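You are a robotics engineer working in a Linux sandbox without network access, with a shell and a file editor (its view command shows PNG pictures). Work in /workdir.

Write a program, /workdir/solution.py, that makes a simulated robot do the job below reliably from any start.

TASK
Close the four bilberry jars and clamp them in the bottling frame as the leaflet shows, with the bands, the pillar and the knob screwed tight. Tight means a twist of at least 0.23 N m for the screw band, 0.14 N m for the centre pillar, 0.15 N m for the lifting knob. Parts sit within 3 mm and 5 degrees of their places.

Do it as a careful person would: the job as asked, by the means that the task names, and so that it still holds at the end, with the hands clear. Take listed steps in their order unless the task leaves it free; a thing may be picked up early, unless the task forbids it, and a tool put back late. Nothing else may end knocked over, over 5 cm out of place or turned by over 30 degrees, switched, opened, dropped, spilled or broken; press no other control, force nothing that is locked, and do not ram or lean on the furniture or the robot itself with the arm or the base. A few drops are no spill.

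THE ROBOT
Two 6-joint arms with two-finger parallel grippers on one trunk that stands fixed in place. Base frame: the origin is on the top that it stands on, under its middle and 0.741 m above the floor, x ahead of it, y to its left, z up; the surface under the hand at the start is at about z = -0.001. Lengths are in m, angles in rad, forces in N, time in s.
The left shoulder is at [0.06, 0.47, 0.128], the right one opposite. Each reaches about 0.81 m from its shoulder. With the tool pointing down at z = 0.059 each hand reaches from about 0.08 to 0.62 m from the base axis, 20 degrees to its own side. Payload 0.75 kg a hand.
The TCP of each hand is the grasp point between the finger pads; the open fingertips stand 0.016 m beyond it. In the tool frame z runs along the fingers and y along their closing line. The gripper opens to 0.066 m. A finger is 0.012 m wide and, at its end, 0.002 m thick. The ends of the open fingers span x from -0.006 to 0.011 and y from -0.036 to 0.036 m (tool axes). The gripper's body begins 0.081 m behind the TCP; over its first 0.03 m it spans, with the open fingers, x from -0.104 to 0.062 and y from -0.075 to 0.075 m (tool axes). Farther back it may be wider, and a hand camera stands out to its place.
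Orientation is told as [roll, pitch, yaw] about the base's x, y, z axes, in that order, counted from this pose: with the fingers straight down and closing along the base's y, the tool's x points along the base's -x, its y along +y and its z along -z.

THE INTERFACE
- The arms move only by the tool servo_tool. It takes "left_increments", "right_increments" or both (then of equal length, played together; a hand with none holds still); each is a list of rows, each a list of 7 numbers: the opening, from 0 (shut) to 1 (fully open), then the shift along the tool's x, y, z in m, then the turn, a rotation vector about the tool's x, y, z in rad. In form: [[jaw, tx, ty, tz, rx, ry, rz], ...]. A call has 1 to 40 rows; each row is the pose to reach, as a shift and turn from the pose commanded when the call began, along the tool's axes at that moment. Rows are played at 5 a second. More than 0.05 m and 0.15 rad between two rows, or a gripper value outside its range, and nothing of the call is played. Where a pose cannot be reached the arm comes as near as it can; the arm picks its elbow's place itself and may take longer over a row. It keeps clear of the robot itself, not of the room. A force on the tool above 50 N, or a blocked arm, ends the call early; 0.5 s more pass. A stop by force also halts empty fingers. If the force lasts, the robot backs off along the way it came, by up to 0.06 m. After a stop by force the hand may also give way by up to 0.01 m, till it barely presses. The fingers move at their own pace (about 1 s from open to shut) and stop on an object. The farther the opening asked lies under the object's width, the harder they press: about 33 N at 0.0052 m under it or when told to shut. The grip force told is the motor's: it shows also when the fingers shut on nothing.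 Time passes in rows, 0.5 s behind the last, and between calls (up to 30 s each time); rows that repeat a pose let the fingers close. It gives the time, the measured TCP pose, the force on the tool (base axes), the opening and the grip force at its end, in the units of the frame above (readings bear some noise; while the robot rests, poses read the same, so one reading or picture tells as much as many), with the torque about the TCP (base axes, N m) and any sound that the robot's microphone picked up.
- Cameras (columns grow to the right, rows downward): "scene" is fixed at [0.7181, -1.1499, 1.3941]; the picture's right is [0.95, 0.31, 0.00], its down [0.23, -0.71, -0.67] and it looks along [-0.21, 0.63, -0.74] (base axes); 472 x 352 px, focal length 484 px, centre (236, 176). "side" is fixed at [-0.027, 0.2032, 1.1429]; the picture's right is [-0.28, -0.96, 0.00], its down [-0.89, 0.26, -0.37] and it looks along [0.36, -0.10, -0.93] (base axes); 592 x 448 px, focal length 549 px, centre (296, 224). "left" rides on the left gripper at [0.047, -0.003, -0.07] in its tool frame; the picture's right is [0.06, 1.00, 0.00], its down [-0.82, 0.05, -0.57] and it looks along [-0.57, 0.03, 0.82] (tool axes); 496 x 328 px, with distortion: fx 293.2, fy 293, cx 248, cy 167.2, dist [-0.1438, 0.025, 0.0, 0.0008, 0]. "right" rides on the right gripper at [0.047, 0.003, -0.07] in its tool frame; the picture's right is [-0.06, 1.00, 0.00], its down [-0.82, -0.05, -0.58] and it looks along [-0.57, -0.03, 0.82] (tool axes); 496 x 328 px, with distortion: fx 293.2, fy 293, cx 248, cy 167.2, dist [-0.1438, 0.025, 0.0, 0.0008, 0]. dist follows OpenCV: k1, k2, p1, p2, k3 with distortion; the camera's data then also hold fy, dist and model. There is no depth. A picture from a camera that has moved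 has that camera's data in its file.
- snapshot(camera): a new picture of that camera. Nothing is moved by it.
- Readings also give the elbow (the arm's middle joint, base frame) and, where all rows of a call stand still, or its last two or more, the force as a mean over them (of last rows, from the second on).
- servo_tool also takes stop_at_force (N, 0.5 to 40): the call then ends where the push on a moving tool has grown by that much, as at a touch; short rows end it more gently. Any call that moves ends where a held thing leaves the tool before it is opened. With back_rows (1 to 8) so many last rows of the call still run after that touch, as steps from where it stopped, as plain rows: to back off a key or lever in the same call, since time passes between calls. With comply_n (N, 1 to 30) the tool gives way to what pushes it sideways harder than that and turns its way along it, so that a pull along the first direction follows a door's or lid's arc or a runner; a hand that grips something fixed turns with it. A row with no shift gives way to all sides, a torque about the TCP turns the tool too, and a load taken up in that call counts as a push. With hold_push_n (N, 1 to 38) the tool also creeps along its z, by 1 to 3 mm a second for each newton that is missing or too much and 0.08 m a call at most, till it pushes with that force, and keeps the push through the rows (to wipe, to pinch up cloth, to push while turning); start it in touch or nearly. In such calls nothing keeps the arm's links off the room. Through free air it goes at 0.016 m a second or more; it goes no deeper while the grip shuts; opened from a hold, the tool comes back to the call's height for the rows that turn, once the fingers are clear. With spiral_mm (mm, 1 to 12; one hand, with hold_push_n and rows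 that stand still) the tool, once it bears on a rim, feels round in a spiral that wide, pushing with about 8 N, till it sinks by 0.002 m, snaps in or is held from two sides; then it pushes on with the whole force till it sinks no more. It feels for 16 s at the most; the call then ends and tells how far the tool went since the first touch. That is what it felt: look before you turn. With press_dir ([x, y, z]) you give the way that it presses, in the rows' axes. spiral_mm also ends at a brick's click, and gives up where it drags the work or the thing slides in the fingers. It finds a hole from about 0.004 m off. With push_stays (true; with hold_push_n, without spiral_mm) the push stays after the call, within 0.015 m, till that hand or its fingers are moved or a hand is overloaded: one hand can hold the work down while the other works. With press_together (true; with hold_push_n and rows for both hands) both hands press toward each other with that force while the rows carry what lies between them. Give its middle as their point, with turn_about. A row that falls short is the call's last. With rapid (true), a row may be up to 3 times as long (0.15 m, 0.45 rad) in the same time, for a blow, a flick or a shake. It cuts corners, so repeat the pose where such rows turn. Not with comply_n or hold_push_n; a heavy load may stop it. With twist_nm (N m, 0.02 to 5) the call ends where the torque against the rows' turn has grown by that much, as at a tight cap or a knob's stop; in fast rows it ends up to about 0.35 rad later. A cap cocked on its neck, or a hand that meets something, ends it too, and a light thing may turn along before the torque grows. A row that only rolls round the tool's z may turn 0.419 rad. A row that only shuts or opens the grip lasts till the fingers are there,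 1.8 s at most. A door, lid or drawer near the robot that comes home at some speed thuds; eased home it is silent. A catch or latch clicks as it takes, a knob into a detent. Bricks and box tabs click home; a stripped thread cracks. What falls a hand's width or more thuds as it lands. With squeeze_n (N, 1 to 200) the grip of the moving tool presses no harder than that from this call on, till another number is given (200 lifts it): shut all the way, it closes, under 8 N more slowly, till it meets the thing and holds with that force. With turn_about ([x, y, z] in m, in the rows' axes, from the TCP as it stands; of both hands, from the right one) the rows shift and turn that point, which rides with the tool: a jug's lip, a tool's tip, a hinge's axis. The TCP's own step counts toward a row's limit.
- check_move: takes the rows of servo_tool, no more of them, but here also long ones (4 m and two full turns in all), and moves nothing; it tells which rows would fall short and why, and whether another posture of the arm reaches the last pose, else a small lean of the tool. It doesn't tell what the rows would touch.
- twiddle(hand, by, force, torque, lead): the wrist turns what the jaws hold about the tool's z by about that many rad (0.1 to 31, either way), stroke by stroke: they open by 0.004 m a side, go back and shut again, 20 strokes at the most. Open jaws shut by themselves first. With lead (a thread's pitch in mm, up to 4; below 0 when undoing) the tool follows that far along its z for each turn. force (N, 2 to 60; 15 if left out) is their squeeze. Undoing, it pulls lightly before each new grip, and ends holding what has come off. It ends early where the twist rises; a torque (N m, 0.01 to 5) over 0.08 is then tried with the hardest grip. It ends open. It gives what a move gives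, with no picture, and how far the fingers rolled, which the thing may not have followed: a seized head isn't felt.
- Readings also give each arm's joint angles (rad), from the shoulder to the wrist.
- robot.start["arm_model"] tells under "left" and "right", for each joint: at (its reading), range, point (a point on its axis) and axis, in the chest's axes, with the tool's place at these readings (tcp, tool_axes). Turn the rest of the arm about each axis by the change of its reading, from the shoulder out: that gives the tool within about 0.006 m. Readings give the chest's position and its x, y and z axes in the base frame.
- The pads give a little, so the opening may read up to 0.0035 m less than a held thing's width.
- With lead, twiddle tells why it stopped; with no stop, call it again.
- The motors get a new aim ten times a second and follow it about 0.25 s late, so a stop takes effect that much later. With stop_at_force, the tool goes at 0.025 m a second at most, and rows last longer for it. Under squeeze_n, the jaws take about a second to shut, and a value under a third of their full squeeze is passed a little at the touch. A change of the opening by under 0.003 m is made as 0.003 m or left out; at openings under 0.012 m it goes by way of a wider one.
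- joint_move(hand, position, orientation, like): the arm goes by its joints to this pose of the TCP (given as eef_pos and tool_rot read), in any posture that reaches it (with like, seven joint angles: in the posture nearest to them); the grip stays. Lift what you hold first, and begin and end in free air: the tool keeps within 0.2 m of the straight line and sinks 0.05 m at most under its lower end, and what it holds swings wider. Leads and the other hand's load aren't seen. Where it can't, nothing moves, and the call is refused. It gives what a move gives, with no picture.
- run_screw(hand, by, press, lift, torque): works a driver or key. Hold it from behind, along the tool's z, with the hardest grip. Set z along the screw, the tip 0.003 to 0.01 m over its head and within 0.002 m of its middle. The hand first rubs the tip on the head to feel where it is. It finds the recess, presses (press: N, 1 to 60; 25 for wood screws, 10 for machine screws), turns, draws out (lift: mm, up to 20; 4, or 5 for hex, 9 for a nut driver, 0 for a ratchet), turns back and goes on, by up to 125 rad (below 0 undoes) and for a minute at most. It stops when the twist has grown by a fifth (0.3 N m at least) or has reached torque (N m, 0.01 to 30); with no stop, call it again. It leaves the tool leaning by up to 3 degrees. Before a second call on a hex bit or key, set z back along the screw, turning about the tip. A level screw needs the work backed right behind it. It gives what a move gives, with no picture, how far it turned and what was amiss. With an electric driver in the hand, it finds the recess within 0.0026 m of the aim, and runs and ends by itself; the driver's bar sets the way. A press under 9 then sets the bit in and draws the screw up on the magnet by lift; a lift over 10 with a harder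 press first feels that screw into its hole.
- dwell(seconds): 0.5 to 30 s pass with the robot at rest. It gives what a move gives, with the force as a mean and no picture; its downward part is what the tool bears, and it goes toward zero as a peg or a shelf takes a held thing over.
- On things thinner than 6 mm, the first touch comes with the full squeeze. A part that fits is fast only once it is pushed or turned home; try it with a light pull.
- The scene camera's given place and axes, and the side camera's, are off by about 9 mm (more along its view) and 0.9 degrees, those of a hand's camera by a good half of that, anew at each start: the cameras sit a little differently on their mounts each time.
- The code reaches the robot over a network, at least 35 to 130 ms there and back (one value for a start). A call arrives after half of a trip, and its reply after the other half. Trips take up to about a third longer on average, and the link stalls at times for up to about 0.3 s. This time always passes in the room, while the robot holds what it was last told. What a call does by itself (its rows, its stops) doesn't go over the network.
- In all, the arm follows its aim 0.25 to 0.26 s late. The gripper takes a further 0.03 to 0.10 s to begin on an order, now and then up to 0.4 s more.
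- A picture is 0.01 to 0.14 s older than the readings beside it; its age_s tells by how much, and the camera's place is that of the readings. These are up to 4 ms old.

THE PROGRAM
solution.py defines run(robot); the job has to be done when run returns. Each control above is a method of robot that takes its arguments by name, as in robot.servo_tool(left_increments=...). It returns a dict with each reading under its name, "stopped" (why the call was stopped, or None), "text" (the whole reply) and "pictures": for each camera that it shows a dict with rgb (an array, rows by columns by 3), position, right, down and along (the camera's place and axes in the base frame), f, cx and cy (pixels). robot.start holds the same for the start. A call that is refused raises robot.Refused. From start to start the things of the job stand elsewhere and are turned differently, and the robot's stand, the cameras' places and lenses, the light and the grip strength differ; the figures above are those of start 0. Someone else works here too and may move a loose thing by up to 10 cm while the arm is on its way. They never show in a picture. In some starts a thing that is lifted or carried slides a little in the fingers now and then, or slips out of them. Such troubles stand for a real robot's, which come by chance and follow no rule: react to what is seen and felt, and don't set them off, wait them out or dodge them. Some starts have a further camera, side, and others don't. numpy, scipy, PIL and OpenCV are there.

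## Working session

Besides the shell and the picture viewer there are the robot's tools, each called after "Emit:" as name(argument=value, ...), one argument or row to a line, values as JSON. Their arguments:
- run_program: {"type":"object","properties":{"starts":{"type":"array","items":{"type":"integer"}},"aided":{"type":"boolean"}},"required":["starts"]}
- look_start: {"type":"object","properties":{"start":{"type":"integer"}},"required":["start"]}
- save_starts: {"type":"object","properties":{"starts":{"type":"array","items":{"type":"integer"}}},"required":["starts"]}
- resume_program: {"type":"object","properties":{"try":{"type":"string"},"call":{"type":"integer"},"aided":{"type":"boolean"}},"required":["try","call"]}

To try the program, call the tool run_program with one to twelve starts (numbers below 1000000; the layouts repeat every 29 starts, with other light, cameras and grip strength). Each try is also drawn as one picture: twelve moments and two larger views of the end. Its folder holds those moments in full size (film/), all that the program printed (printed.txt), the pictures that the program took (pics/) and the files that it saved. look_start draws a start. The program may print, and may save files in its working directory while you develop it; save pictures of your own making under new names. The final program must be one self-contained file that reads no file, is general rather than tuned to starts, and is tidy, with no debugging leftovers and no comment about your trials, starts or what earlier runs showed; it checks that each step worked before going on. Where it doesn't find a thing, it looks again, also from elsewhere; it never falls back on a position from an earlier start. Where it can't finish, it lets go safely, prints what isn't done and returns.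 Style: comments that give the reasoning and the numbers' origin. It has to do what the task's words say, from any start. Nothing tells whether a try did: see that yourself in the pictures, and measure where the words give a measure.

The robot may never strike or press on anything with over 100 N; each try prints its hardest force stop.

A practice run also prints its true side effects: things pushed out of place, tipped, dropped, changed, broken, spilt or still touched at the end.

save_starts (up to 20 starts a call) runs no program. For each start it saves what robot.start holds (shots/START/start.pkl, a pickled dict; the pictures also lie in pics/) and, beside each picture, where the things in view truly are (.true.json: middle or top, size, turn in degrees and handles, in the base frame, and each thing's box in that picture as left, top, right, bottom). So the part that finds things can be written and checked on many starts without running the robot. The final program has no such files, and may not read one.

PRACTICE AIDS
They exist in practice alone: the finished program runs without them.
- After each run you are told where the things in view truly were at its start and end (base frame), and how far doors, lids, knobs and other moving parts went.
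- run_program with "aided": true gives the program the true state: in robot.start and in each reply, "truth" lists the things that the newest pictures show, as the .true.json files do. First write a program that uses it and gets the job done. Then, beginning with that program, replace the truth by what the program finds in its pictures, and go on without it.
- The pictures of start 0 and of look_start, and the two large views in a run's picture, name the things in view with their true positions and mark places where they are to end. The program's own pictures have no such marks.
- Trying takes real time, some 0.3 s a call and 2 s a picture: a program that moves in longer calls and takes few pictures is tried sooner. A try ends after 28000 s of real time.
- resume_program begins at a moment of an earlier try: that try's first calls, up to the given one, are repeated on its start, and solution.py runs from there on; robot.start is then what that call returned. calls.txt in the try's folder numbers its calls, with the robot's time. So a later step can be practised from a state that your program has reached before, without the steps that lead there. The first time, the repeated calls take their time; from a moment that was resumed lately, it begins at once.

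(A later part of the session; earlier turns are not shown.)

```bash
cd /workdir && cat src/g_scene.py src/j_run.py && cat mk.sh && cat x/dev.py x/full.py x/r.py
```

```text
PARTS = {JAR: 4, RING: 4, DISC: 4, BAND: 4, PILLAR: 1, PLATE: 1, KNOB: 1}  # in the leaflet's order
# How a part sits: its top over the frame's top; how far above home it meets its mate, and the
# fingertips meet a ledge; its thread's length and pitch (all felt with the hand); the task's torque.
Fit = namedtuple("Fit", "top entry ledge thread pitch torque", defaults=[0] * 6)
FITS = {JAR: Fit(0.056, 0.025), RING: Fit(0.057, 0.003, 0.003), DISC: Fit(0.062, 0.007, 0.0075),
        BAND: Fit(0.064, 0.018, 0, 0.006, 0.003, 0.23), PILLAR: Fit(0.0635, 0.0125, 0, 0.0037, 0.00125, 0.14),
        PLATE: Fit(0.087, 0.032), KNOB: Fit(0.112, 0.011, 0, 0.0075, 0.00125, 0.15)}
PEG_TOP = 0.0275  # of a ring on its peg, over the table


def standing(shift, turn=0.0, rise=MM):
    """The spread of a guess for a thing that stands upright."""
    return np.array([shift, shift, rise, 0, 0, turn])


def sight_loose(view, guess, shift, turn, others):
    """Fits a loose part. A ring may also lie askew, on the edge of its peg or of the rack;
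    seen nearly edge on, though, any reddish line would pass for it."""
    seen = Sighting(view, guess, standing(shift, turn * bool(guess.shape.sides)), others)
    if guess.shape is RING and seen.support < 0.8:
        askew = Sighting(view, guess, [shift, shift, 0.004, 0.2, 0.2, 0], others)
        facing = askew.thing.axes[:, 2] @ unit(view.eye - askew.thing.top)
        if askew.support > seen.support + 0.15 and facing > 0.4 and tilt_of(askew.thing.axes) < 0.7:
            return askew
    return seen


def sight_seated(view, seat, others):
    """Fits a part on its seat: level, unless a steep lean matches clearly more of its edges."""
    level = Sighting(view, seat, [0.0015, 0.0015, 0.002, 0.04, 0.04, 0.02], others)
    if seat.shape not in (RING, DISC):
        return level
    leaning = Sighting(view, Thing(seat.shape, seat.top + 0.002 * UP), [0.002, 0.002, 0.002, 0.15, 0.15, 0], others)
    return leaning if leaning.support > level.support + 0.1 else level


def coloured_share(seen, kind=None, below=0):
    """How much of a part's face shows its colour; or of another kind's, were one `below` it (mm)."""
    kind = kind or seen.thing.shape
    inner, outer, depth = FACES[kind]
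    outline = circle((inner + outer) / 2)[0]
    points = seen.thing.at(np.column_stack([outline, np.full(len(outline), -depth - below)]) * MM)
    shown = seen.view.shows(points, seen.others)
    return sample(seen.view.colours.like[kind], seen.view.project(points)[None])[0] @ shown / max(shown.sum(), 1)


def is_there(seen, enough=0.55):
    """Whether a sighting shows its part: by most of its edges, or by some and its colour."""
    # A jar's mouth, a ring and a disc have much the same outline, but the glass veils rubber and berries.
    if seen.thing.shape is RING and coloured_share(seen) < 0.3:
        return seen.support > 0.8  # glare may bleach it
    if seen.thing.shape is DISC and max(coloured_share(seen, RING, 4), coloured_share(seen, JAR, 4)) > 0.7:
        return False
    return seen.support >= enough or (seen.support > 0.3 and coloured_share(seen) > 0.4)


class Scene:
    """What is known of the table: the frame, the parts and the room that is free."""

    def __init__(self, arms):
        self.calibration = Calibration(arms)
        self.frame, self.loose, self.rack = None, [], []
        self.robot_parts = [Thing(shape, [*arm.links.shoulder[:2], shape.height]) for arm in arms for shape in ARM_BASE]
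        self.robot_parts.append(Thing(TRUNK_FOOT, TRUNK_FOOT.height * UP))
        self.stacks = [[] for _ in range(5)]  # what stands in each pocket and on the frame's middle, from below
        self.hints = {shape: [] for shape in PARTS}  # places that are worth a closer look
        self.doubted = []  # parts on the stacks that have to be looked at before more goes on them
        self.top = self.room = None  # maps: the table's top, and the distance to what else stands on it

    @property
    def table(self):
        return self.calibration.table

    def things(self, but=()):
        groups = [[self.frame], self.loose, self.rack, self.robot_parts, *self.stacks]
        return [thing for group in groups for thing in group if thing not in but]

    def lying(self, shape):
        return [thing for thing in self.loose if thing.shape is shape]

    def waiting(self, shape):
        """The stacks that still lack a part of this kind."""
        stacks = self.stacks[:4] if PARTS[shape] == 4 else self.stacks[4:]
        return [stack for stack in stacks if all(thing.shape is not shape for thing in stack)]

    def missing(self, shape):
        return len(self.waiting(shape)) - len(self.lying(shape))

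    def seat(self, stack, shape):
        return Thing(shape, [*stack[-1].top[:2], stack[0].top[2] + FITS[shape].top], about_z(yaw_of(stack[-1].axes)))

    def lose(self, part, how):
        """Forgets a part but for the place to begin looking, and makes the Trouble to raise."""
        self.loose = [thing for thing in self.loose if thing is not part]
        self.hints[part.shape].insert(0, part.top)
        return Trouble(f"the {part.shape.name} {how}")

    def tall(self, but=()):
        return [thing for thing in self.things(but) if thing.shape in (JAR, PILLAR)]

    def calibrate(self, views):
        """Calibrates one arm on its fingers and on the frame. Tells whether that was found."""
        calibration = self.calibration
        for view in views[1::4]:
            calibration.add_fingers(view)
        self.adjust(views)
        # An uncalibrated camera is up to 6 degrees off, and so some 4 cm at the frame.
        spread = [0.012, 0.012, 0.015, 0.035, 0.035, 0.5]
        for guess, _ in candidates(FRAME, self.table + FRAME.height, views, 3):
            deck = guess.at(FRAME.edges(UP)[0])
            for view in sorted(views, key=lambda view: -view.shows(deck).mean())[:4]:
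                first = Sighting(view, guess, spread)
                if first.support > 0.7 and first.seen > 0.5:
                    self.take_frame(first.thing, views)
                    return True
        return False

    def take_frame(self, seen, views):
        if not self.frame:
            self.frame = Thing(FRAME, [*seen.top[:2], self.table + FRAME.height], about_z(yaw_of(seen.axes)))
        # Both arms have to call the same side of the square its front.
        turn = yaw_of(self.frame.axes) - yaw_of(seen.axes)
        guess = Thing(FRAME, seen.top, about_z(turn - wrap(turn, np.pi / 2) + yaw_of(seen.axes)))
        left = list(views)
        for spread in ([0.015] * 3 + [0.035] * 3, [0.004] * 3 + [0.01] * 3):
            for sighting in [Sighting(view, guess, spread) for view in left]:
                if sighting.support > 0.7 and sighting.seen > 0.3:
                    self.calibration.evidence.append((sighting, self.frame))
                    left.remove(sighting.view)
            self.adjust(views)
            guess = self.frame

    def follow_frame(self, view, others=(), shift=0.002):
        """Takes the frame, and all on it, to be where this view shows it.
        Tells whether it was found; None if too little of its place is in sight to tell."""
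        level = Thing(FRAME, [*self.frame.top[:2], self.table + FRAME.height], about_z(yaw_of(self.frame.axes)))
        if shift > 0.002:
            level = Sighting(view, level, standing(shift, 8 * shift), others).thing
        load = [level.outside(self.frame.inside(thing)) for stack in self.stacks for thing in stack[1:]]
        sighting = Sighting(view, level, [0.002, 0.002, 0.001, 0.003, 0.003, 0.01], [*load, *self.loose, *others])
        show('frame', sighting)
        if sighting.seen < 0.1:
            return None
        if sighting.support < 0.6:
            return False
        for thing in sum(self.stacks, []):
            thing.become(sighting.thing.outside(self.frame.inside(thing)))
        self.frame.become(sighting.thing)
        return True

    def adjust(self, views):
        self.calibration.solve()
        for view in views:
            view.update()

    def confirm(self, guess, views):
        """Fits a guess in the nearest views. Returns its merit, the thing and the good sightings."""
        others, turns = self.tall(), bool(guess.shape.sides)
        near = sorted((view for view in views if view.shows(guess.top, others)),
                      key=lambda view: norm(view.eye - guess.top))[:5]
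        rough = [sight_loose(view, guess, 0.004, 0.5, others) for view in near[:3]]
        best = max(rough, key=lambda sighting: sighting.support * min(sighting.seen, 0.8), default=None)
        if not best or best.support < 0.55:
            return 0.0, guess, []
        thing = best.thing
        if not thing.askew:
            thing = Thing(guess.shape, [*thing.top[:2], guess.top[2]], about_z(yaw_of(thing.axes)))
        sightings = [Sighting(view, thing, standing(0.002, 0.06 * turns), others) for view in near]
        # A drawing or a lid at another height shows at another place in each view.
        merits = [s.support * ramp(norm(s.thing.top - thing.top) / norm(s.view.eye - thing.top), 0.025, 0.012)
                  for s in sightings]
        seen = np.array([s.seen for s in sightings])
        return merits @ seen / (seen.sum() + 0.15), thing, [s for s, m in zip(sightings, merits) if m * s.seen > 0.45]

    def find(self, shape, views):
        """Adds the likeliest of the parts of a kind that are missing; returns their sightings."""
        lost = self.hints[shape] if self.stacks[0] else []
        guesses = [(seat, 0.2) for seat in [self.seat(stack, shape) for stack in self.waiting(shape) if stack]
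                   if any(seat.gap(place) < 0.03 for place in lost)]
        grounds = [(shape.height, self.top)] + [(PEG_TOP, self.top)] * (shape is RING)
        if lost and shape in (RING, DISC, BAND, KNOB):
            grounds += [(FRAME.height + shape.height, self.frame.gap(GRID) < 0)]
        for height, where in grounds:
            guesses += candidates(shape, self.table + height, views, 12, where, where is self.top)
        found = [(*self.confirm(guess, views), colour) for guess, colour in guesses if colour > 0.15 and self.vacant(guess)]
        evidence = []
        for merit, thing, sightings, colour in sorted(found, key=lambda entry: -entry[0] - 0.3 * entry[3]):
            if self.missing(shape) and self.vacant(thing):
                if merit > 0.3: log('  found', shape.name, merit, colour, thing.top * 1e3)
                if merit > 0.55 and any(coloured_share(seen) > 0.3 and is_there(seen, 0) for seen in sightings):
                    self.enter(thing)
                    evidence += [(sighting, thing) for sighting in sightings]
                elif merit or self.frame.gap(thing.top) > 0:
                    self.hints[shape].append(thing.top)
        return evidence

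    def enter(self, part):
        """Notes a part that was found. One without a thread may have fallen right into its place."""
        for stack in filter(None, self.waiting(part.shape)):
            if norm(part.top - self.seat(stack, part.shape).top) < 0.004 and not (part.askew or FITS[part.shape].thread):
                stack.append(part)
                self.doubted.append(part)
                return
        self.loose.append(part)

    def take_stock(self, views):
        """Finds all parts, which refines the calibration once more, and maps the room."""
        self.top = table_top(bare_table(self.table, views))
        for shape in PARTS:
            self.calibration.evidence += self.find(shape, views)
            self.adjust(views)
        self.calibration.evidence = []
        for stack, (x, y) in zip(self.stacks, POCKETS + [(0, 0)]):
            stack.append(Thing(SPOT, self.frame.at([x * MM, y * MM, 0]), self.frame.axes))
        self.rack = [Thing(RACK, [*ring.top[:2], self.table + RACK.height]) for ring in self.lying(RING)]
        self.map_room(views)

    def vacant(self, guess):
        """Whether a part could be there: beside or on top of all known things."""
        return all(thing.gap(guess.top) > 0.005 or (thing not in self.loose and thing.top[2] < guess.top[2] - 0.0005)
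                   for thing in self.things(but=self.rack))

    def map_room(self, views):
        """Maps the distance to whatever else stands there: all that is neither table nor a part."""
        table, other = bare_table(self.table, views), np.zeros(GRID.shape[:2], bool)
        points = GRID + self.table * UP
        for view in views:
            strange = view.shows(points) & ~table
            strange[strange] = ~np.any([thing.hides(points[strange], view.eye, 0.01) for thing in self.things()], 0)
            other |= strange
        for thing in self.things():
            table |= thing.gap(points) < 0
        other = ndimage.binary_opening(other & ~table, iterations=2)
        # What no view shows goes with whichever of the two lies nearer.
        taken = ndimage.distance_transform_edt(~other) < ndimage.distance_transform_edt(~table)
        self.room = (ndimage.distance_transform_edt(~taken) - ndimage.distance_transform_edt(taken)) * CELL


def run(robot):
    job, failures = Job(robot), (Trouble, Stuck, robot.Refused)
    try:
        job.survey()
        job.assemble()
    except failures as failure:
        lacking = [f"{len(stacks)} x {shape.name}" for shape in PARTS if (stacks := job.scene.waiting(shape))]
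        print(f"Not done, because {failure}. Still to be fitted: {', '.join(lacking)}.")
    try:
        job.free_hand()
        job.park()
    except failures as failure:
        print(f"The hands are not clear, because {failure}.")
#!/bin/bash
cat src/*.py "$@" > solution.py; python3 -m py_compile solution.py; date
# ---- dev logging ----
import pickle as _pk, os as _os, traceback as _tb
np.set_printoptions(precision=2,suppress=True,linewidth=200)
_LOG=open('log.txt','w'); _R=[None]; _N=[0]
def log(*a):
    print('%3d'%(_R[0].n if _R[0] else 0),*['%.4g'%x if isinstance(x,(float,np.floating)) else x for x in a],file=_LOG); _LOG.flush()
def show(txt,s):
    _os.makedirs('seen',exist_ok=True); v=s.view; t=s.thing; _N[0]+=1
    log('SEE',_N[0],txt,t.shape.name,'sup %.2f seen %.2f'%(s.support,s.seen),'d',(t.top-s.guess.top)@v.tool*1e3,rotation_vector(t.axes@s.guess.axes.T)@v.tool*1e3)
    P=v.project(t.at(s.points)); ok=np.ones(len(P),bool)
    if hasattr(s,'planes') and len(s.planes)==len(P): ok=(abs(s.equations(t,1)[0])<.9)&(s.clear>.25)
    im=cv2.resize(np.clip(v.image[...,::-1],0,255).astype('u1'),None,fx=2,fy=2,interpolation=cv2.INTER_CUBIC)
    for p,o in zip(P,ok): cv2.circle(im,tuple(int(x) for x in np.round(16*(2*p+.5))),20,(0,255,0) if o else (0,0,255),-1,cv2.LINE_AA,4)
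    cv2.imwrite('seen/%03d.jpg'%_N[0],im[::-1,::-1])
    with open('seen/all.pkl','ab') as f: _pk.dump(dict(i=_N[0],call=_R[0].n,txt=txt,arm=v.arm.name,errors=v.arm.errors,angles=v.angles,read_pose=v.read_pose,width=v.width,shape=t.shape.name,top=t.top,axes=t.axes,gtop=s.guess.top,gaxes=s.guess.axes,support=s.support,seen=s.seen,others=[(o.shape.name,o.top,o.axes) for o in s.others]),f)
def truth(txt='',near=None,r=.03):
    for t in _R[0].last.get('truth') or []:
        if near is None or norm(np.array(t['centre'][:2])-near[:2])<r: log('   TRUE',txt,t['name'],t['centre'],t['foot_top_z'],'yaw',t['yaw'],'tilt',t['tilt'],t['size'])
class Rec:
    def __init__(s,robot):
        s._r=robot; s.start=robot.start; s.Refused=robot.Refused; s.f=open('calls.pkl','wb'); s.n=0; s.last=robot.start; _pk.dump(('start',{},robot.start),s.f); _R[0]=s
    def __getattr__(s,k):
        def f(**kw):
            s.n+=1
            try: r=getattr(s._r,k)(**kw)
            except s.Refused as e:
                _pk.dump((k,kw,{'refused':str(e)}),s.f); s.f.flush(); log('REFUSED',k,e); raise
            _pk.dump((k,kw,r),s.f); s.f.flush(); s.last=r
            ex=[l for l in r['text'].split('\n') if not l.startswith(('left_','right_','chest','time','taken','truth')) and 'joints allow' not in l and 'stops so far' not in l]
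            if ex or r['stopped']: log('   [%s]'%k,' '.join(ex).replace('; the commanded pose is now the measured one',''),'| STOP' if r['stopped'] else '')
            return r
        return f
_SHAPES={s.name:s for s in (FRAME,JAR,RING,DISC,BAND,PILLAR,PLATE,KNOB,RACK,SPOT,*ARM_BASE,TRUNK_FOOT)}
class _P(_pk.Pickler):
    def persistent_id(s,o):
        if isinstance(o,Rec): return 'robot'
        if isinstance(o,Shape): return o.name
        if isinstance(o,type) and globals().get(o.__name__) is o: return 'class '+o.__name__
class _U(_pk.Unpickler):
    def persistent_load(s,p): return _R[0] if p=='robot' else globals()[p[6:]] if p.startswith('class ') else _SHAPES[p]
def save(job):
    with open('job%d.pkl'%_R[0].n,'wb') as f: _P(f).dump(job)
    log('SAVED')
def restore(robot,run,call):
    Rec(robot).n=call
    return _U(open('/workdir/runs/%s/job%d.pkl'%(run,call),'rb')).load()
def resume(robot,*states):
    Rec(robot); best=None
    for run,call in states:
        job=_U(open('/workdir/runs/%s/job%d.pkl'%(run,call),'rb')).load()
        d=sum(norm(a.angles-a.links.angles(robot.start[a.name+'_joint angles'])) for a in job.arms)
        if not best or d<best[0]: best=(d,job,run,call)
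    _R[0].n=best[3]; log('RESUMED',best[2],best[0]); return best[1],best[2]
def true(name,near):
    T=[t for t in _R[0].last.get('truth') or [] if t['name']==name]
    return min(T,key=lambda t:norm(np.array(t['centre'])-near)) if T else dict(centre=[0,0,0],tilt=-1,yaw=0,foot_top_z=[0,0])
def in_hand(txt,a,sh):
    t=true(sh.name,a.tcp); log('   HAND',txt,(np.array(t['centre'])-a.tcp)@a.axes*1e3,'tilt',t['tilt'],'lean %.0f'%np.degrees(np.arccos(np.clip(-a.axes[2,2],-1,1))),'w',a.width,a.grip)
JARS=[('011_start0',111),('011_start1',109),('011_start26',113)]
def state(T):
    n='bilberry jar' if T.shape is JAR else T.shape.name; t=true(n,T.top); f=true('bottling frame',T.top); b=true('bilberry jar',T.top) if T.shape in (RING,DISC,BAND) else dict(centre=T.top,foot_top_z=f['foot_top_z'][:1]*2) if T.shape is JAR else dict(centre=f['centre'],foot_top_z=f['foot_top_z'][:1]*2)
    d=(np.array(t['centre'])-b['centre'])[:2]*1e3
    return '| TRUE '+('off %.0f top %.0f tilt %d'%(norm(d),(t['foot_top_z'][1]-b['foot_top_z'][1])*1e3,t['tilt']) if norm(d)<40 else '?')+' fr %d %s'%(f['yaw'],(np.array(f['centre'][:2])*1e3).round())
def midway(robot,run,saved,call,name):
    Rec(robot).n=call; job=_U(open('/workdir/runs/%s/job%d.pkl'%(run,saved),'rb')).load(); log('RESUMED')
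    for a in job.arms: a.read(robot.start); a.command,a.command_known=a.read_pose,False
    job.busy=job.arms[name=='right']; return job,job.busy
def which(robot):
    for s in range(40):
        d=_pk.load(open('/workdir/shots/%d/start.pkl'%s,'rb'))
        if all(norm(np.array(d[k])-robot.start[k])<.002 for k in('left_eef_pos','right_eef_pos')): return s
def overtighten(arm,torque,_t=tighten):
    if not _t(arm,torque): return False
    for by,n in ((-.01,22),(.015,45)):
        T=[]
        for i in range(n):
            arm.roll(by,.01); T.append('%.3f:%.2f'%(arm.angles[5],arm.twist))
        log('OVER',arm.pinch,' '.join(T))
    return True
def work(job,first=False,upto=None):
    try:
        if first: job.survey(); save(job)
        job.assemble()
        log('DONE')
    except Exception as e:
        log('FATAL',_tb.format_exc())
    try: job.free_hand(); job.park()
    except Exception as e: log('FATAL2',_tb.format_exc())
def run(robot): work(Job(Rec(robot)),True)
```

```bash
cd /workdir && cat src/h_plan.py && cat /tmp/knob.py && cat lr
```

```text
# ----------------------------------------------------------------------------------------
# Planning grips and ways
# ----------------------------------------------------------------------------------------

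# How deep under a part's top the pads touch it, how far the fingertips reach beyond that, its
# width there, the squeeze, where its axis lies in the tool's x and y, how wide the fingers gape.
Grip = namedtuple("Grip", "touch beyond width squeeze x y gape", defaults=(0.0, 0.0, OPEN))
GRIPS = {JAR: Grip(0.044, 0, 0.052, 30, 0.002), RING: Grip(0.002, 0.002, 0.004, 15, 0.003, -0.0213, 0.016),
         DISC: Grip(0.0025, 0.003, 0.045, 15, 0.003), BAND: Grip(0.008, 0.005, 0.052, 20),
         PILLAR: Grip(0.008, 0.008, 0.022, 30), PLATE: Grip(0.008, 0.007, 0.0295, 33, 0.002),
         KNOB: Grip(0.007, 0.005, 0.038, 20)}
# A ring on its peg can only be taken across. A squeeze would fold it, so it is cradled: with the
# fingertips on the rack's board it lies just above the pads, which stand out by a millimetre.
CRADLE = Grip(0.002, 0.013, 0.0448, 200, 0.003, 0, 0.053)
PADS = np.array([0.003, 0, TIP])  # midway between the fingertips, in the tool frame
# Points on the open hand: the fingers' tips, middles and roots, the camera, and the underside of
# the body, which is a cross of the fingers' rail and a long block.
HAND = np.array([(x, side * y, z) for side in (1, -1) for xs, y, z in
                 [((-6, 11), 36, 16), ((-14, 15), 49, -15), ((-22, 22), 62, -48), ((47, 60), 20, -68),
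                  ((-30, 0, 30), 75, -81), ((-35, 35), 50, -81), (range(-118, 63, 30), 24, -81)] for x in xs]) * MM
CRUISE = 0.21  # the TCP's height on long ways: a carried jar then clears the others by 4 cm
YAWS = np.arange(24) * np.pi / 12
LEANS = np.array([-0.4, -0.3, -0.2, -0.1, 0, 0.05, 0.1, 0.2, 0.3, 0.4, 0.5, 0.6, 0.7, 0.8])
DETOUR = 8  # what a second grip is reckoned to cost, where a lean of 0.3 rad costs 1

Leg = namedtuple("Leg", "cost arm grip take put target")  # take and put are the tool's axes


def grip_place(part, grip, axes):
    """The TCP's place for gripping a part with these tool axes."""
    normal = part.axes[:, 2]
    across = unit(axes[..., 1] - np.multiply.outer(axes[..., 1] @ normal / normal[2], UP))
    return part.top - grip.touch * normal - grip.y * across - axes @ [grip.x, 0, TIP - grip.beyond]


def first_look(scene, part, grip, axes):
    """Where the TCP halts before a loose part: above the jars, and back along the camera's line
    of sight to the fingertips, which lies 0.47 rad off the tool's axis."""
    tcp = grip_place(part, grip._replace(y=0), axes)
    rise = np.maximum(scene.table + 0.135 - tcp[..., 2:], 0.05)
    return tcp + rise * UP - np.minimum(rise * np.tan(0.47 + lean_of(axes))[..., None], 0.08) * ahead_of(axes)


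def cruising(scene, arm, tcp, axes):
    """The place over a pose from which a long way starts, with the elbow well bent."""
    return arm.within_reach(tcp + np.maximum(scene.table + CRUISE - tcp[..., 2:], 0) * UP, axes, 0.55)


def tucked(arm, tcp, radius):
    """The place drawn in to a radius from the shoulder."""
    offset = (tcp - arm.links.shoulder) * [1, 1, 0]
    return tcp - unit(offset) * np.maximum(norm(offset) - radius, 0)[..., None]


def lookout(scene, seat, grip, axes):
    """Where the TCP halts before a seat: the camera sees past the held part, which clears the jars."""
    back = {JAR: 0.07, RING: 0.005, DISC: 0.07, PLATE: 0.03}.get(seat.shape, 0.1) + 0.06 * lean_of(axes)
    rise = max(scene.table + 0.12 - seat.foot[2], FITS[seat.shape].entry + 0.025)
    beside = grip._replace(y=-grip.y / 2)
    return grip_place(seat, beside, axes) + rise * UP - ahead_of(axes) * back[..., None]


def crowding(scene, tcp, axes, but=(), hand=HAND):
    """A cost for each pose that grows as the hand comes nearer than 25 mm to anything."""
    points = tcp[..., None, :] + hand @ np.swapaxes(axes, -1, -2)
    cells = np.moveaxis((points - GRID[0, 0])[..., :2] / CELL, -1, 0)
    # The leaflet's stand, the one tall thing near the work, leans back by a quarter.
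    gaps = [ndimage.map_coordinates(scene.room, cells, order=1, mode="nearest") + 0.25 * points[..., 2],
            gap_to_trunk(points) - 0.012]
    gaps += [np.maximum(thing.gap(points), points[..., 2] - thing.top[2] - thing.shape.above)
             for thing in scene.things(but) if thing.gap(tcp).min() < 0.15]
    return ((np.clip(0.025 - np.min(gaps, -1), 0, 0.04) / 0.012) ** 4).sum(0)


def grip_costs(scene, arm, part, grip, axes):
    """How awkward it is to hold a part at its place with each of these axes, and to lift it."""
    tcp, seated = grip_place(part, grip, axes), scene.frame.gap(part.top) < 0
    raised = tcp + (0.01 + seated * FITS[part.shape].entry) * UP
    lifted = raised + 0.04 * UP
    halt = arm.within_reach((lookout if seated else first_look)(scene, part, grip, axes), axes)
    places = np.array([tcp, halt, cruising(scene, arm, tcp, axes), cruising(scene, arm, halt, axes)])
    possible = arm.reaches(places, axes).all(0) & (norm(arm.within_reach(raised, axes) - raised) < 1e-6)
    if part.top[0] < 0.06:  # from behind the post, the only way out is toward the shoulder
        places = np.array([*places, *(tucked(arm, places[2], radius) for radius in (0.58, 0.52, 0.46, 0.4))])
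    angles = arm.angles_for(tcp, axes)
    but = [thing for thing in scene.things() if thing.gap(part.top) < 0]
    # A nearly straight elbow makes the height unsteady, by up to 3 mm.
    cost = (crowding(scene, places, axes, but).max(0) + norm(arm.within_reach(lifted, axes, 0.5) - lifted) / 0.01
            + (lean_of(axes) / (0.07 if grip is CRADLE else 0.3)) ** 2 + (lean_of(axes) < -0.01)
            + (angles[..., 3] / 0.4) ** 2 + (angles[..., 5] / 2.2) ** 2 + (0.7 / np.maximum(angles[..., 2], 0.1)) ** 4)
    if part.askew:  # a wall is taken where it is highest, anything else where it is level
        cost += ((axes[..., :2, 1] @ unit(part.axes[:2, 2]) - np.sign(grip.y)) / 0.2) ** 2
    if seated and FITS[part.shape].thread:  # the wrist's roll does the screwing, so its axis should stand plumb
        cost += (tilt_of(axes) / 0.02) ** 2
    return np.where(possible, cost, np.inf)


def grip_axes(part, by_flats=True):
    """The tool axes to choose from, by lean and yaw. What has flat sides is taken by two of them."""
    sides = part.shape.sides if by_flats else 0
    yaws = yaw_of(part.axes) + np.pi / 2 + np.arange(sides) * 2 * np.pi / sides if sides else YAWS
    return tool_axes(yaws, LEANS[:, None])


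def best_legs(scene, arms, parts, grip, targets):
    """The easiest way to carry each part to each target. It stays level, so the tool keeps its lean."""
    def options(things, by_flats):
        choices = [grip_axes(thing, by_flats) for thing in things]
        return [(thing, axes, np.array([grip_costs(scene, arm, thing, grip, axes) for arm in arms]))
                for thing, axes in zip(things, choices)]

    legs = []
    for (_, takes, take_costs), (target, puts, put_costs) in itertools.product(
            options(parts, True), options(targets, parts[0].shape is JAR)):
        costs = take_costs[..., :, None] + put_costs[..., None, :]
        arm, lean, take, put = np.unravel_index(costs.argmin(), costs.shape)
        legs.append(Leg(costs.min(), arms[arm], grip, takes[lean, take], puts[lean, put], target))
    return legs


def best_leg(scene, arms, part, grip, target):
    return best_legs(scene, arms, [part], grip, [target])[0]


def free_spots(scene, part):
    """Places on the bare table, between a part and the frame, where it could be laid down."""
    points = GRID[::6, ::6] + (scene.table + part.shape.height) * UP
    gaps = np.min([scene.room[::6, ::6]] + [thing.gap(points) for thing in scene.things([part])], 0)
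    points = points[gaps > min(part.shape.width / 2 + 0.022, gaps.max() - MM)]
    nearest = np.argsort(norm((points - (2 * scene.frame.top + part.top) / 3) * [0.6, 1, 0]))[:50]
    return [Thing(part.shape, point) for point in points[nearest]]


def next_pair(scene, arms, shape):
    """Which part goes to which stack next, so that all of its kind go most easily.

    The hardest jar goes first, while the frame is still open; of the others the easiest does.
    What lies loose on the frame is in the way, and so goes before all.
    """
    parts, stacks = scene.lying(shape), scene.waiting(shape)
    parts = [part for part in parts if scene.frame.gap(part.top) < 0] or parts
    legs = best_legs(scene, arms, parts, GRIPS[shape], [scene.seat(stack, shape) for stack in stacks])
    costs = np.minimum([leg.cost for leg in legs], 100).reshape(len(parts), -1)
    pairs = sorted(zip(*linear_sum_assignment(costs)), key=lambda pair: costs[pair], reverse=shape is JAR)
    return parts[pairs[0][0]], stacks[pairs[0][1]]


def detour(scene, arms, part, seat):
    """A leg to a handier place on the table, for a part that lies badly; or None.

    A ring goes on its jar only by its wall and from the bare table, for that grip is exact.
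    """
    grip = GRIPS[part.shape]
    grips, direct = [grip], np.inf
    if part.askew:
        grips = [grip, grip._replace(y=-grip.y)]
    elif part.shape is RING and abs(part.top[2] - scene.table - PEG_TOP) < 0.006:
        grips = [CRADLE]
    else:
        direct = best_leg(scene, arms, part, grip, seat).cost
    if direct < DETOUR:
        return None
    spots = free_spots(scene, part)
    legs = [leg for first in dict.fromkeys(grips) for leg in best_legs(scene, arms, [part], first, spots)]
    # If no place is handy, one nearer to the seat will do for now.
    costs = [0.5 * leg.cost + min(onward.cost, 60 + 100 * norm(leg.target.top - seat.top))
             for leg, onward in zip(legs, itertools.cycle(best_legs(scene, arms, spots, grip, [seat])))]
    return legs[np.argmin(costs)] if min(costs) + DETOUR < direct else None


def way_to_table(scene, arm):
    """A leg that rids a hand of the part that it holds."""
    puts, legs = tool_axes(YAWS, lean_of(arm.held.axes.T)), []
    for spot in free_spots(scene, arm.tool.outside(arm.held)):
        costs = grip_costs(scene, arm, spot, arm.grip, puts)
        spot.axes = about_z(YAWS[costs.argmin()])
        legs.append(Leg(costs.min(), arm, arm.grip, None, puts[costs.argmin()], spot))
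    return min(legs, key=lambda leg: leg.cost)


def stroke_range(scene, arm, stack, lean):
    """The wrist's rolls, round the present one, through which the hand can turn without a touch."""
    # A leaning hand cants the part by the lean times the angle turned; 0.03 rad is harmless.
    steps = np.arange(0, max(0.03 / max(lean, 0.005), 0.6), 0.05)
    hand, ends = HAND.copy(), []
    hand[HAND[:, 2] > -0.05, 1] -= np.sign(HAND[HAND[:, 2] > -0.05, 1]) * max(OPEN - arm.width - 0.012, 0) / 2
    for turns in (-steps, steps):
        rolls, axes = arm.angles[5] + turns, arm.axes @ about_z(turns)
        crowded = crowding(scene, arm.tcp, axes, stack, hand)
        free = (crowded < crowded[0] + 2) & (rolls > arm.links.low[5] + 0.1) & (rolls < arm.links.high[5] - 0.45)
        ends.append(rolls[max(np.cumprod(free).sum() - 1, 0)])
    return min(ends[0], ends[1] - 1.1), ends[1]


def route(scene, arm, tcp, axes):
    """Up, round the shoulder and down. Where something is in the way, the hand keeps nearer to
    the shoulder, or does its turning on the spot: first, last, or in the open."""
    def cost(way):
        places, tools = (np.array(column) for column in zip(*way))
        return crowding(scene, places, tools, hand=hand).max() + 100 * (~arm.reaches(places, tools)).any()

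    tcp, hand, ways = arm.within_reach(tcp, axes), HAND, []
    if arm.held and arm.held.shape is PLATE:
        hand = np.vstack([HAND, arm.held.at(PLATE.edges(UP)[0][::4])])
    first, last = (cruising(scene, arm, arm.tcp, arm.axes), arm.axes), (cruising(scene, arm, tcp, axes), axes)
    in_the_open = arm.polar_pose(1.0, 0.3, scene.table + CRUISE)[0]
    for radius, turning in itertools.product((1, 0.42, 0.32, 0.22), range(4)):
        leave, arrive = ((tucked(arm, place, radius), tool) for place, tool in (first, last))
        spots = [[], [leave[0]], [arrive[0]], [in_the_open]][turning]
        stops = [first, leave, *((spot, pose[1]) for spot in spots for pose in (first, last)), arrive, last]
        way = [(arm.within_reach(*pose, 0.55), pose[1]) for pair in itertools.pairwise(stops) for pose in arm.arc(*pair)]
        ways.append((cost(way), way))
        if ways[-1][0] < cost([first, last]) + 1:
            break
    way = min(ways, key=lambda entry: entry[0] + 0.02 * len(entry[1]))[1]
    return between((arm.tcp, arm.axes), first, 0.025, 1) + way + between(last, (tcp, axes), 0.025, 1)


import glob,re,sys
kind=sys.argv[1]
for d in sorted(sum((glob.glob('runs/%s*'%p) for p in sys.argv[2:]),[])):
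    try: L=open(d+'/log.txt').read().split('\n')
    except: continue
    on=False; o=[]
    for l in L:
        if '=====' in l:
            on=kind in l
            if on: o.append('|'+('L' if ' left ' in l else 'R'))
        if not on: continue
        n=lambda s:[float(x) for x in re.findall(r'-?\d+\.?\d*(?:e[-+]\d+)?',s)]
        if 'held' in l and 'SEE' in l: v=n(l.split(' d ')[1]); o.append('h(%.1f,%.1f)'%(v[0],v[2]))
        if 'target' in l: v=n(l.split('sup')[1]); o.append('t%.2f'%v[0])
        if ' pose ' in l:
            v=n(l.split('pose')[1]); s='%.1f'%v[2]
            if s!=o[-1]: o.append(s)
        if 'STIR' in l: o.append('s')
        if 'SCREWED' in l: v=n(l.split('SCREWED')[1]); o.append('=%.0frad %.1f'%(v[0],v[2]))
    print(d[5:].replace('_start','/'),' '.join(o))
#!/bin/bash
# lr RUN : per start, one-line digest
for d in runs/$1*; do python3 - $d <<'P'
import sys,re
o=[]; L=open(sys.argv[1]+'/log.txt').read().split('\n'); st=0
for k,l in enumerate(L):
    n=l[:4].strip()
    if 'STIR' in l: st+=1
    if 'PUT' in l:
        w=l.split(' | ')[0].split()[-1]; o.append({'pillar':'I'}.get(w,w[0].upper())+'s'*st); st=0
    if 'TROUBLE' in l: o.append('[%s %s]'%(n,re.sub('the |sealing |glass |screw |bottling ','',l.split('TROUBLE ')[1])[:50])); st=0
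    if 'SEARCH' in l: o.append('?' if 'False' in l else '??')
    for w in('BINDS','REGRIP','WEDGED'):
        if w in l: o.append(w.lower()+n)
    if 'DONE' in l: o.append('DONE '+n)
    if 'FATAL' in l: o.append('FATAL '+n+' '+next((x for x in L[k+1:] if x and x[0]!=' '),'')[-90:])
print(sys.argv[1].split('start')[1],' '.join(o))
P
done
```

```bash
cd /workdir && python3 /tmp/knob.py knob 043 044 045
```

```text
043/114 |L h(-0.2,0.4) t0.67 6.7 =38rad 1.0
043/61 |R h(-0.3,0.4) t0.70 7.8 =38rad -2.8
043/66 |R 0.1 |L h(0.1,0.0) t0.69 7.2 =38rad 0.8
043/69 |L h(0.1,-0.3) t0.58 7.3 =38rad 0.7
043/72 |L h(-0.8,-0.5) t0.72 10.1 s 9.4 =40rad 0.7
043/73 
043/74 |L h(0.3,-3.1) t0.74 9.3 =38rad -2.7
043/81 |L h(-1.6,-1.9) t0.76 10.5 s 7.0 =36rad -5.9
043/82 |L h(0.1,-0.5) t0.67 7.2 =38rad 0.1
043/83 |R 0.6 |L h(1.0,-3.9) t0.67 9.2 =38rad -2.3
043/84 |L h(1.2,-4.2) t0.71 9.4 =38rad -4.0
043/86 |L h(0.6,-3.0) t0.74 11.5 s 9.1 =38rad -3.2
044/100 |L h(0.1,-0.1) t0.71 7.1 =38rad 1.1
044/104 |L h(0.2,0.1) t0.68 9.7 s 7.2 =38rad -2.5
044/105 |L h(1.2,-4.0) t0.74 12.8 s 11.1 s 9.1 =38rad -0.1
044/87 |L h(0.4,-3.0) t0.65 8.9 =38rad -1.0
044/88 |L h(-1.1,0.3) t0.62 7.1 =38rad -2.5
044/89 |L 0.4 |R h(1.1,-0.7) t0.69 8.8 =38rad -4.1
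044/91 |R -0.5 |L h(-0.3,-0.1) t0.71 8.2 =38rad -1.0
044/92 |L
044/93 |L 1.0 |L h(-0.3,-0.1) t0.72 7.2 =38rad -2.9
044/94 
044/97 |L h(-0.1,0.4) t0.66 7.3 =38rad -0.2
044/99 |R 0.5 |L h(1.6,-4.4) t0.62 12.6 s 9.8 s 9.6 s 9.4 =38rad -2.4
045/116 |L h(-0.6,-0.4) t0.72 7.5 =38rad -2.1
045/118 |L 0.7 |R h(0.8,-0.9) t0.60 8.7 =38rad 0.1
045/121 |L h(0.3,0.5) t0.64 7.7 =38rad 0.4
045/123 |L 0.1 |R h(0.5,-0.7) t0.65 11.4 s 11.1 s 10.8 s 11.0 =39rad -4.6
045/125 |L h(-0.9,0.7) t0.75 9.3 =39rad 0.4
045/128 |R 0.9 |L h(1.2,-3.9) t0.66 10.0 s 9.9 s 9.8 s 9.8 =38rad 0.4
045/135 |L h(-0.1,-0.3) t0.68 7.5 =38rad -1.6
045/136 |L h(0.3,-0.0) t0.58 7.2 =38rad -0.3
045/137 |R 1.2 |L h(0.6,-0.1) t0.70 7.9 =38rad -0.7
045/138 
045/142 |L h(0.0,0.3) t0.62 9.7 s 9.7 s 9.7 s 9.8
045/143 |L h(1.4,-4.2) t0.69 12.4 s 9.8 s 9.8 s 9.8 =38rad -1.0
```

```bash
cd /workdir && awk '/===== lifting knob/{on=1} on' runs/045_start142/log.txt | cut -c1-170 | grep -v centre | head -90
```

```text
932 ===== lifting knob left lean 0 cost 9.054 [211.6  127.62  21.18] [395.99  33.97 140.28]
934 SEE 132 take lifting knob sup 0.76 seen 1.00 d [1.8  0.47 0.65] [0. 0. 0.]
936 SEE 133 take lifting knob sup 0.79 seen 1.00 d [ 0.22 -0.06  0.11] [0. 0. 0.]
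939     lower 6.392 0.9366 0
941   shut [ 0.61 -0.68 -0.94] [-2.  3.  0.] 0.0381 18.1
944 SEE 134 held lifting knob sup 0.58 seen 0.91 d [0.03 0.08 0.3 ] [ 0.48 -3.77 -0.01]
944 SEE 135 frame bottling frame sup 0.78 seen 0.23 d [ 1.6  -0.89 -0.42] [-0.12  0.36  3.77]
944 SEE 136 target keeper plate sup 0.62 seen 0.60 d [0.63 1.15 0.38] [0. 0. 0.]
948     lower 9 6.067 0
949     lower 6.067 2.251 0
950     lower 2.5 2.156 8.461
950   pose [ 0.55 -0.1   9.66] tilt [1. 3.] F [ 7. -8. 16.] w 0.0381
950   STIR 0.004
952     lower 2.555 2.158 0
953     lower 2.5 2.16 4.106
953   pose [0.29 0.33 9.66] tilt [4. 3.] F [  8. -11.  13.] w 0.0381
953   STIR 0.006
955     lower 2.5 2.182 5.139
955   pose [0.64 0.41 9.68] tilt [4. 6.] F [  8. -10.  13.] w 0.0381
955   STIR 0.008
957     lower 2.5 2.294 2.879
957   pose [ 0.36 -0.79  9.79] tilt [5. 7.] F [-2.  1.  4.] w 0.0381
957   pose [ 0.36 -0.79  9.79] tilt [5. 7.] F [-2.  1.  4.] w 0.0381
959   stroke 2.64 R 2.56 [-0.43  0.27 10.95] [  1. -10.] [ 5. -7.  7.] 0.0381 | TRUE ? fr -97 [389.  33.]
963     lower 6.097 1.997 0
964     lower 1.997 1.701 0
965     lower 1.701 -0.3077 0
966   REGRIP 0
970   REGRIP 0
974   REGRIP 0
974 FATAL Traceback (most recent call last):
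  File "solution.py", line 2008, in work
    job.assemble()
    ~~~~~~~~~~~~^^
  File "solution.py", line 1901, in assemble
    self.fit(*next_pair(scene, self.arms, shape))
    ~~~~~~~~^^^^^^^^^^^^^^^^^^^^^^^^^^^^^^^^^^^^^
  File "solution.py", line 1877, in fit
    self.put(leg, stack)
    ~~~~~~~~^^^^^^^^^^^^
  File "solution.py", line 1825, in put
    screw(arm, leg.put, seat, stroke_range(scene, arm, stack, tilt_of(leg.put)))
    ~~~~~^^^^^^^^^^^^^^^^^^^^^^^^^^^^^^^^^^^^^^^^^^^^^^^^^^^^^^^^^^^^^^^^^^^^^^^
  File "solution.py", line 1595, in screw
    raise Stuck(f"the {seat.shape.name} could not be screwed home")
<run_path>.Stuck: the lifting knob could not be screwed home
```

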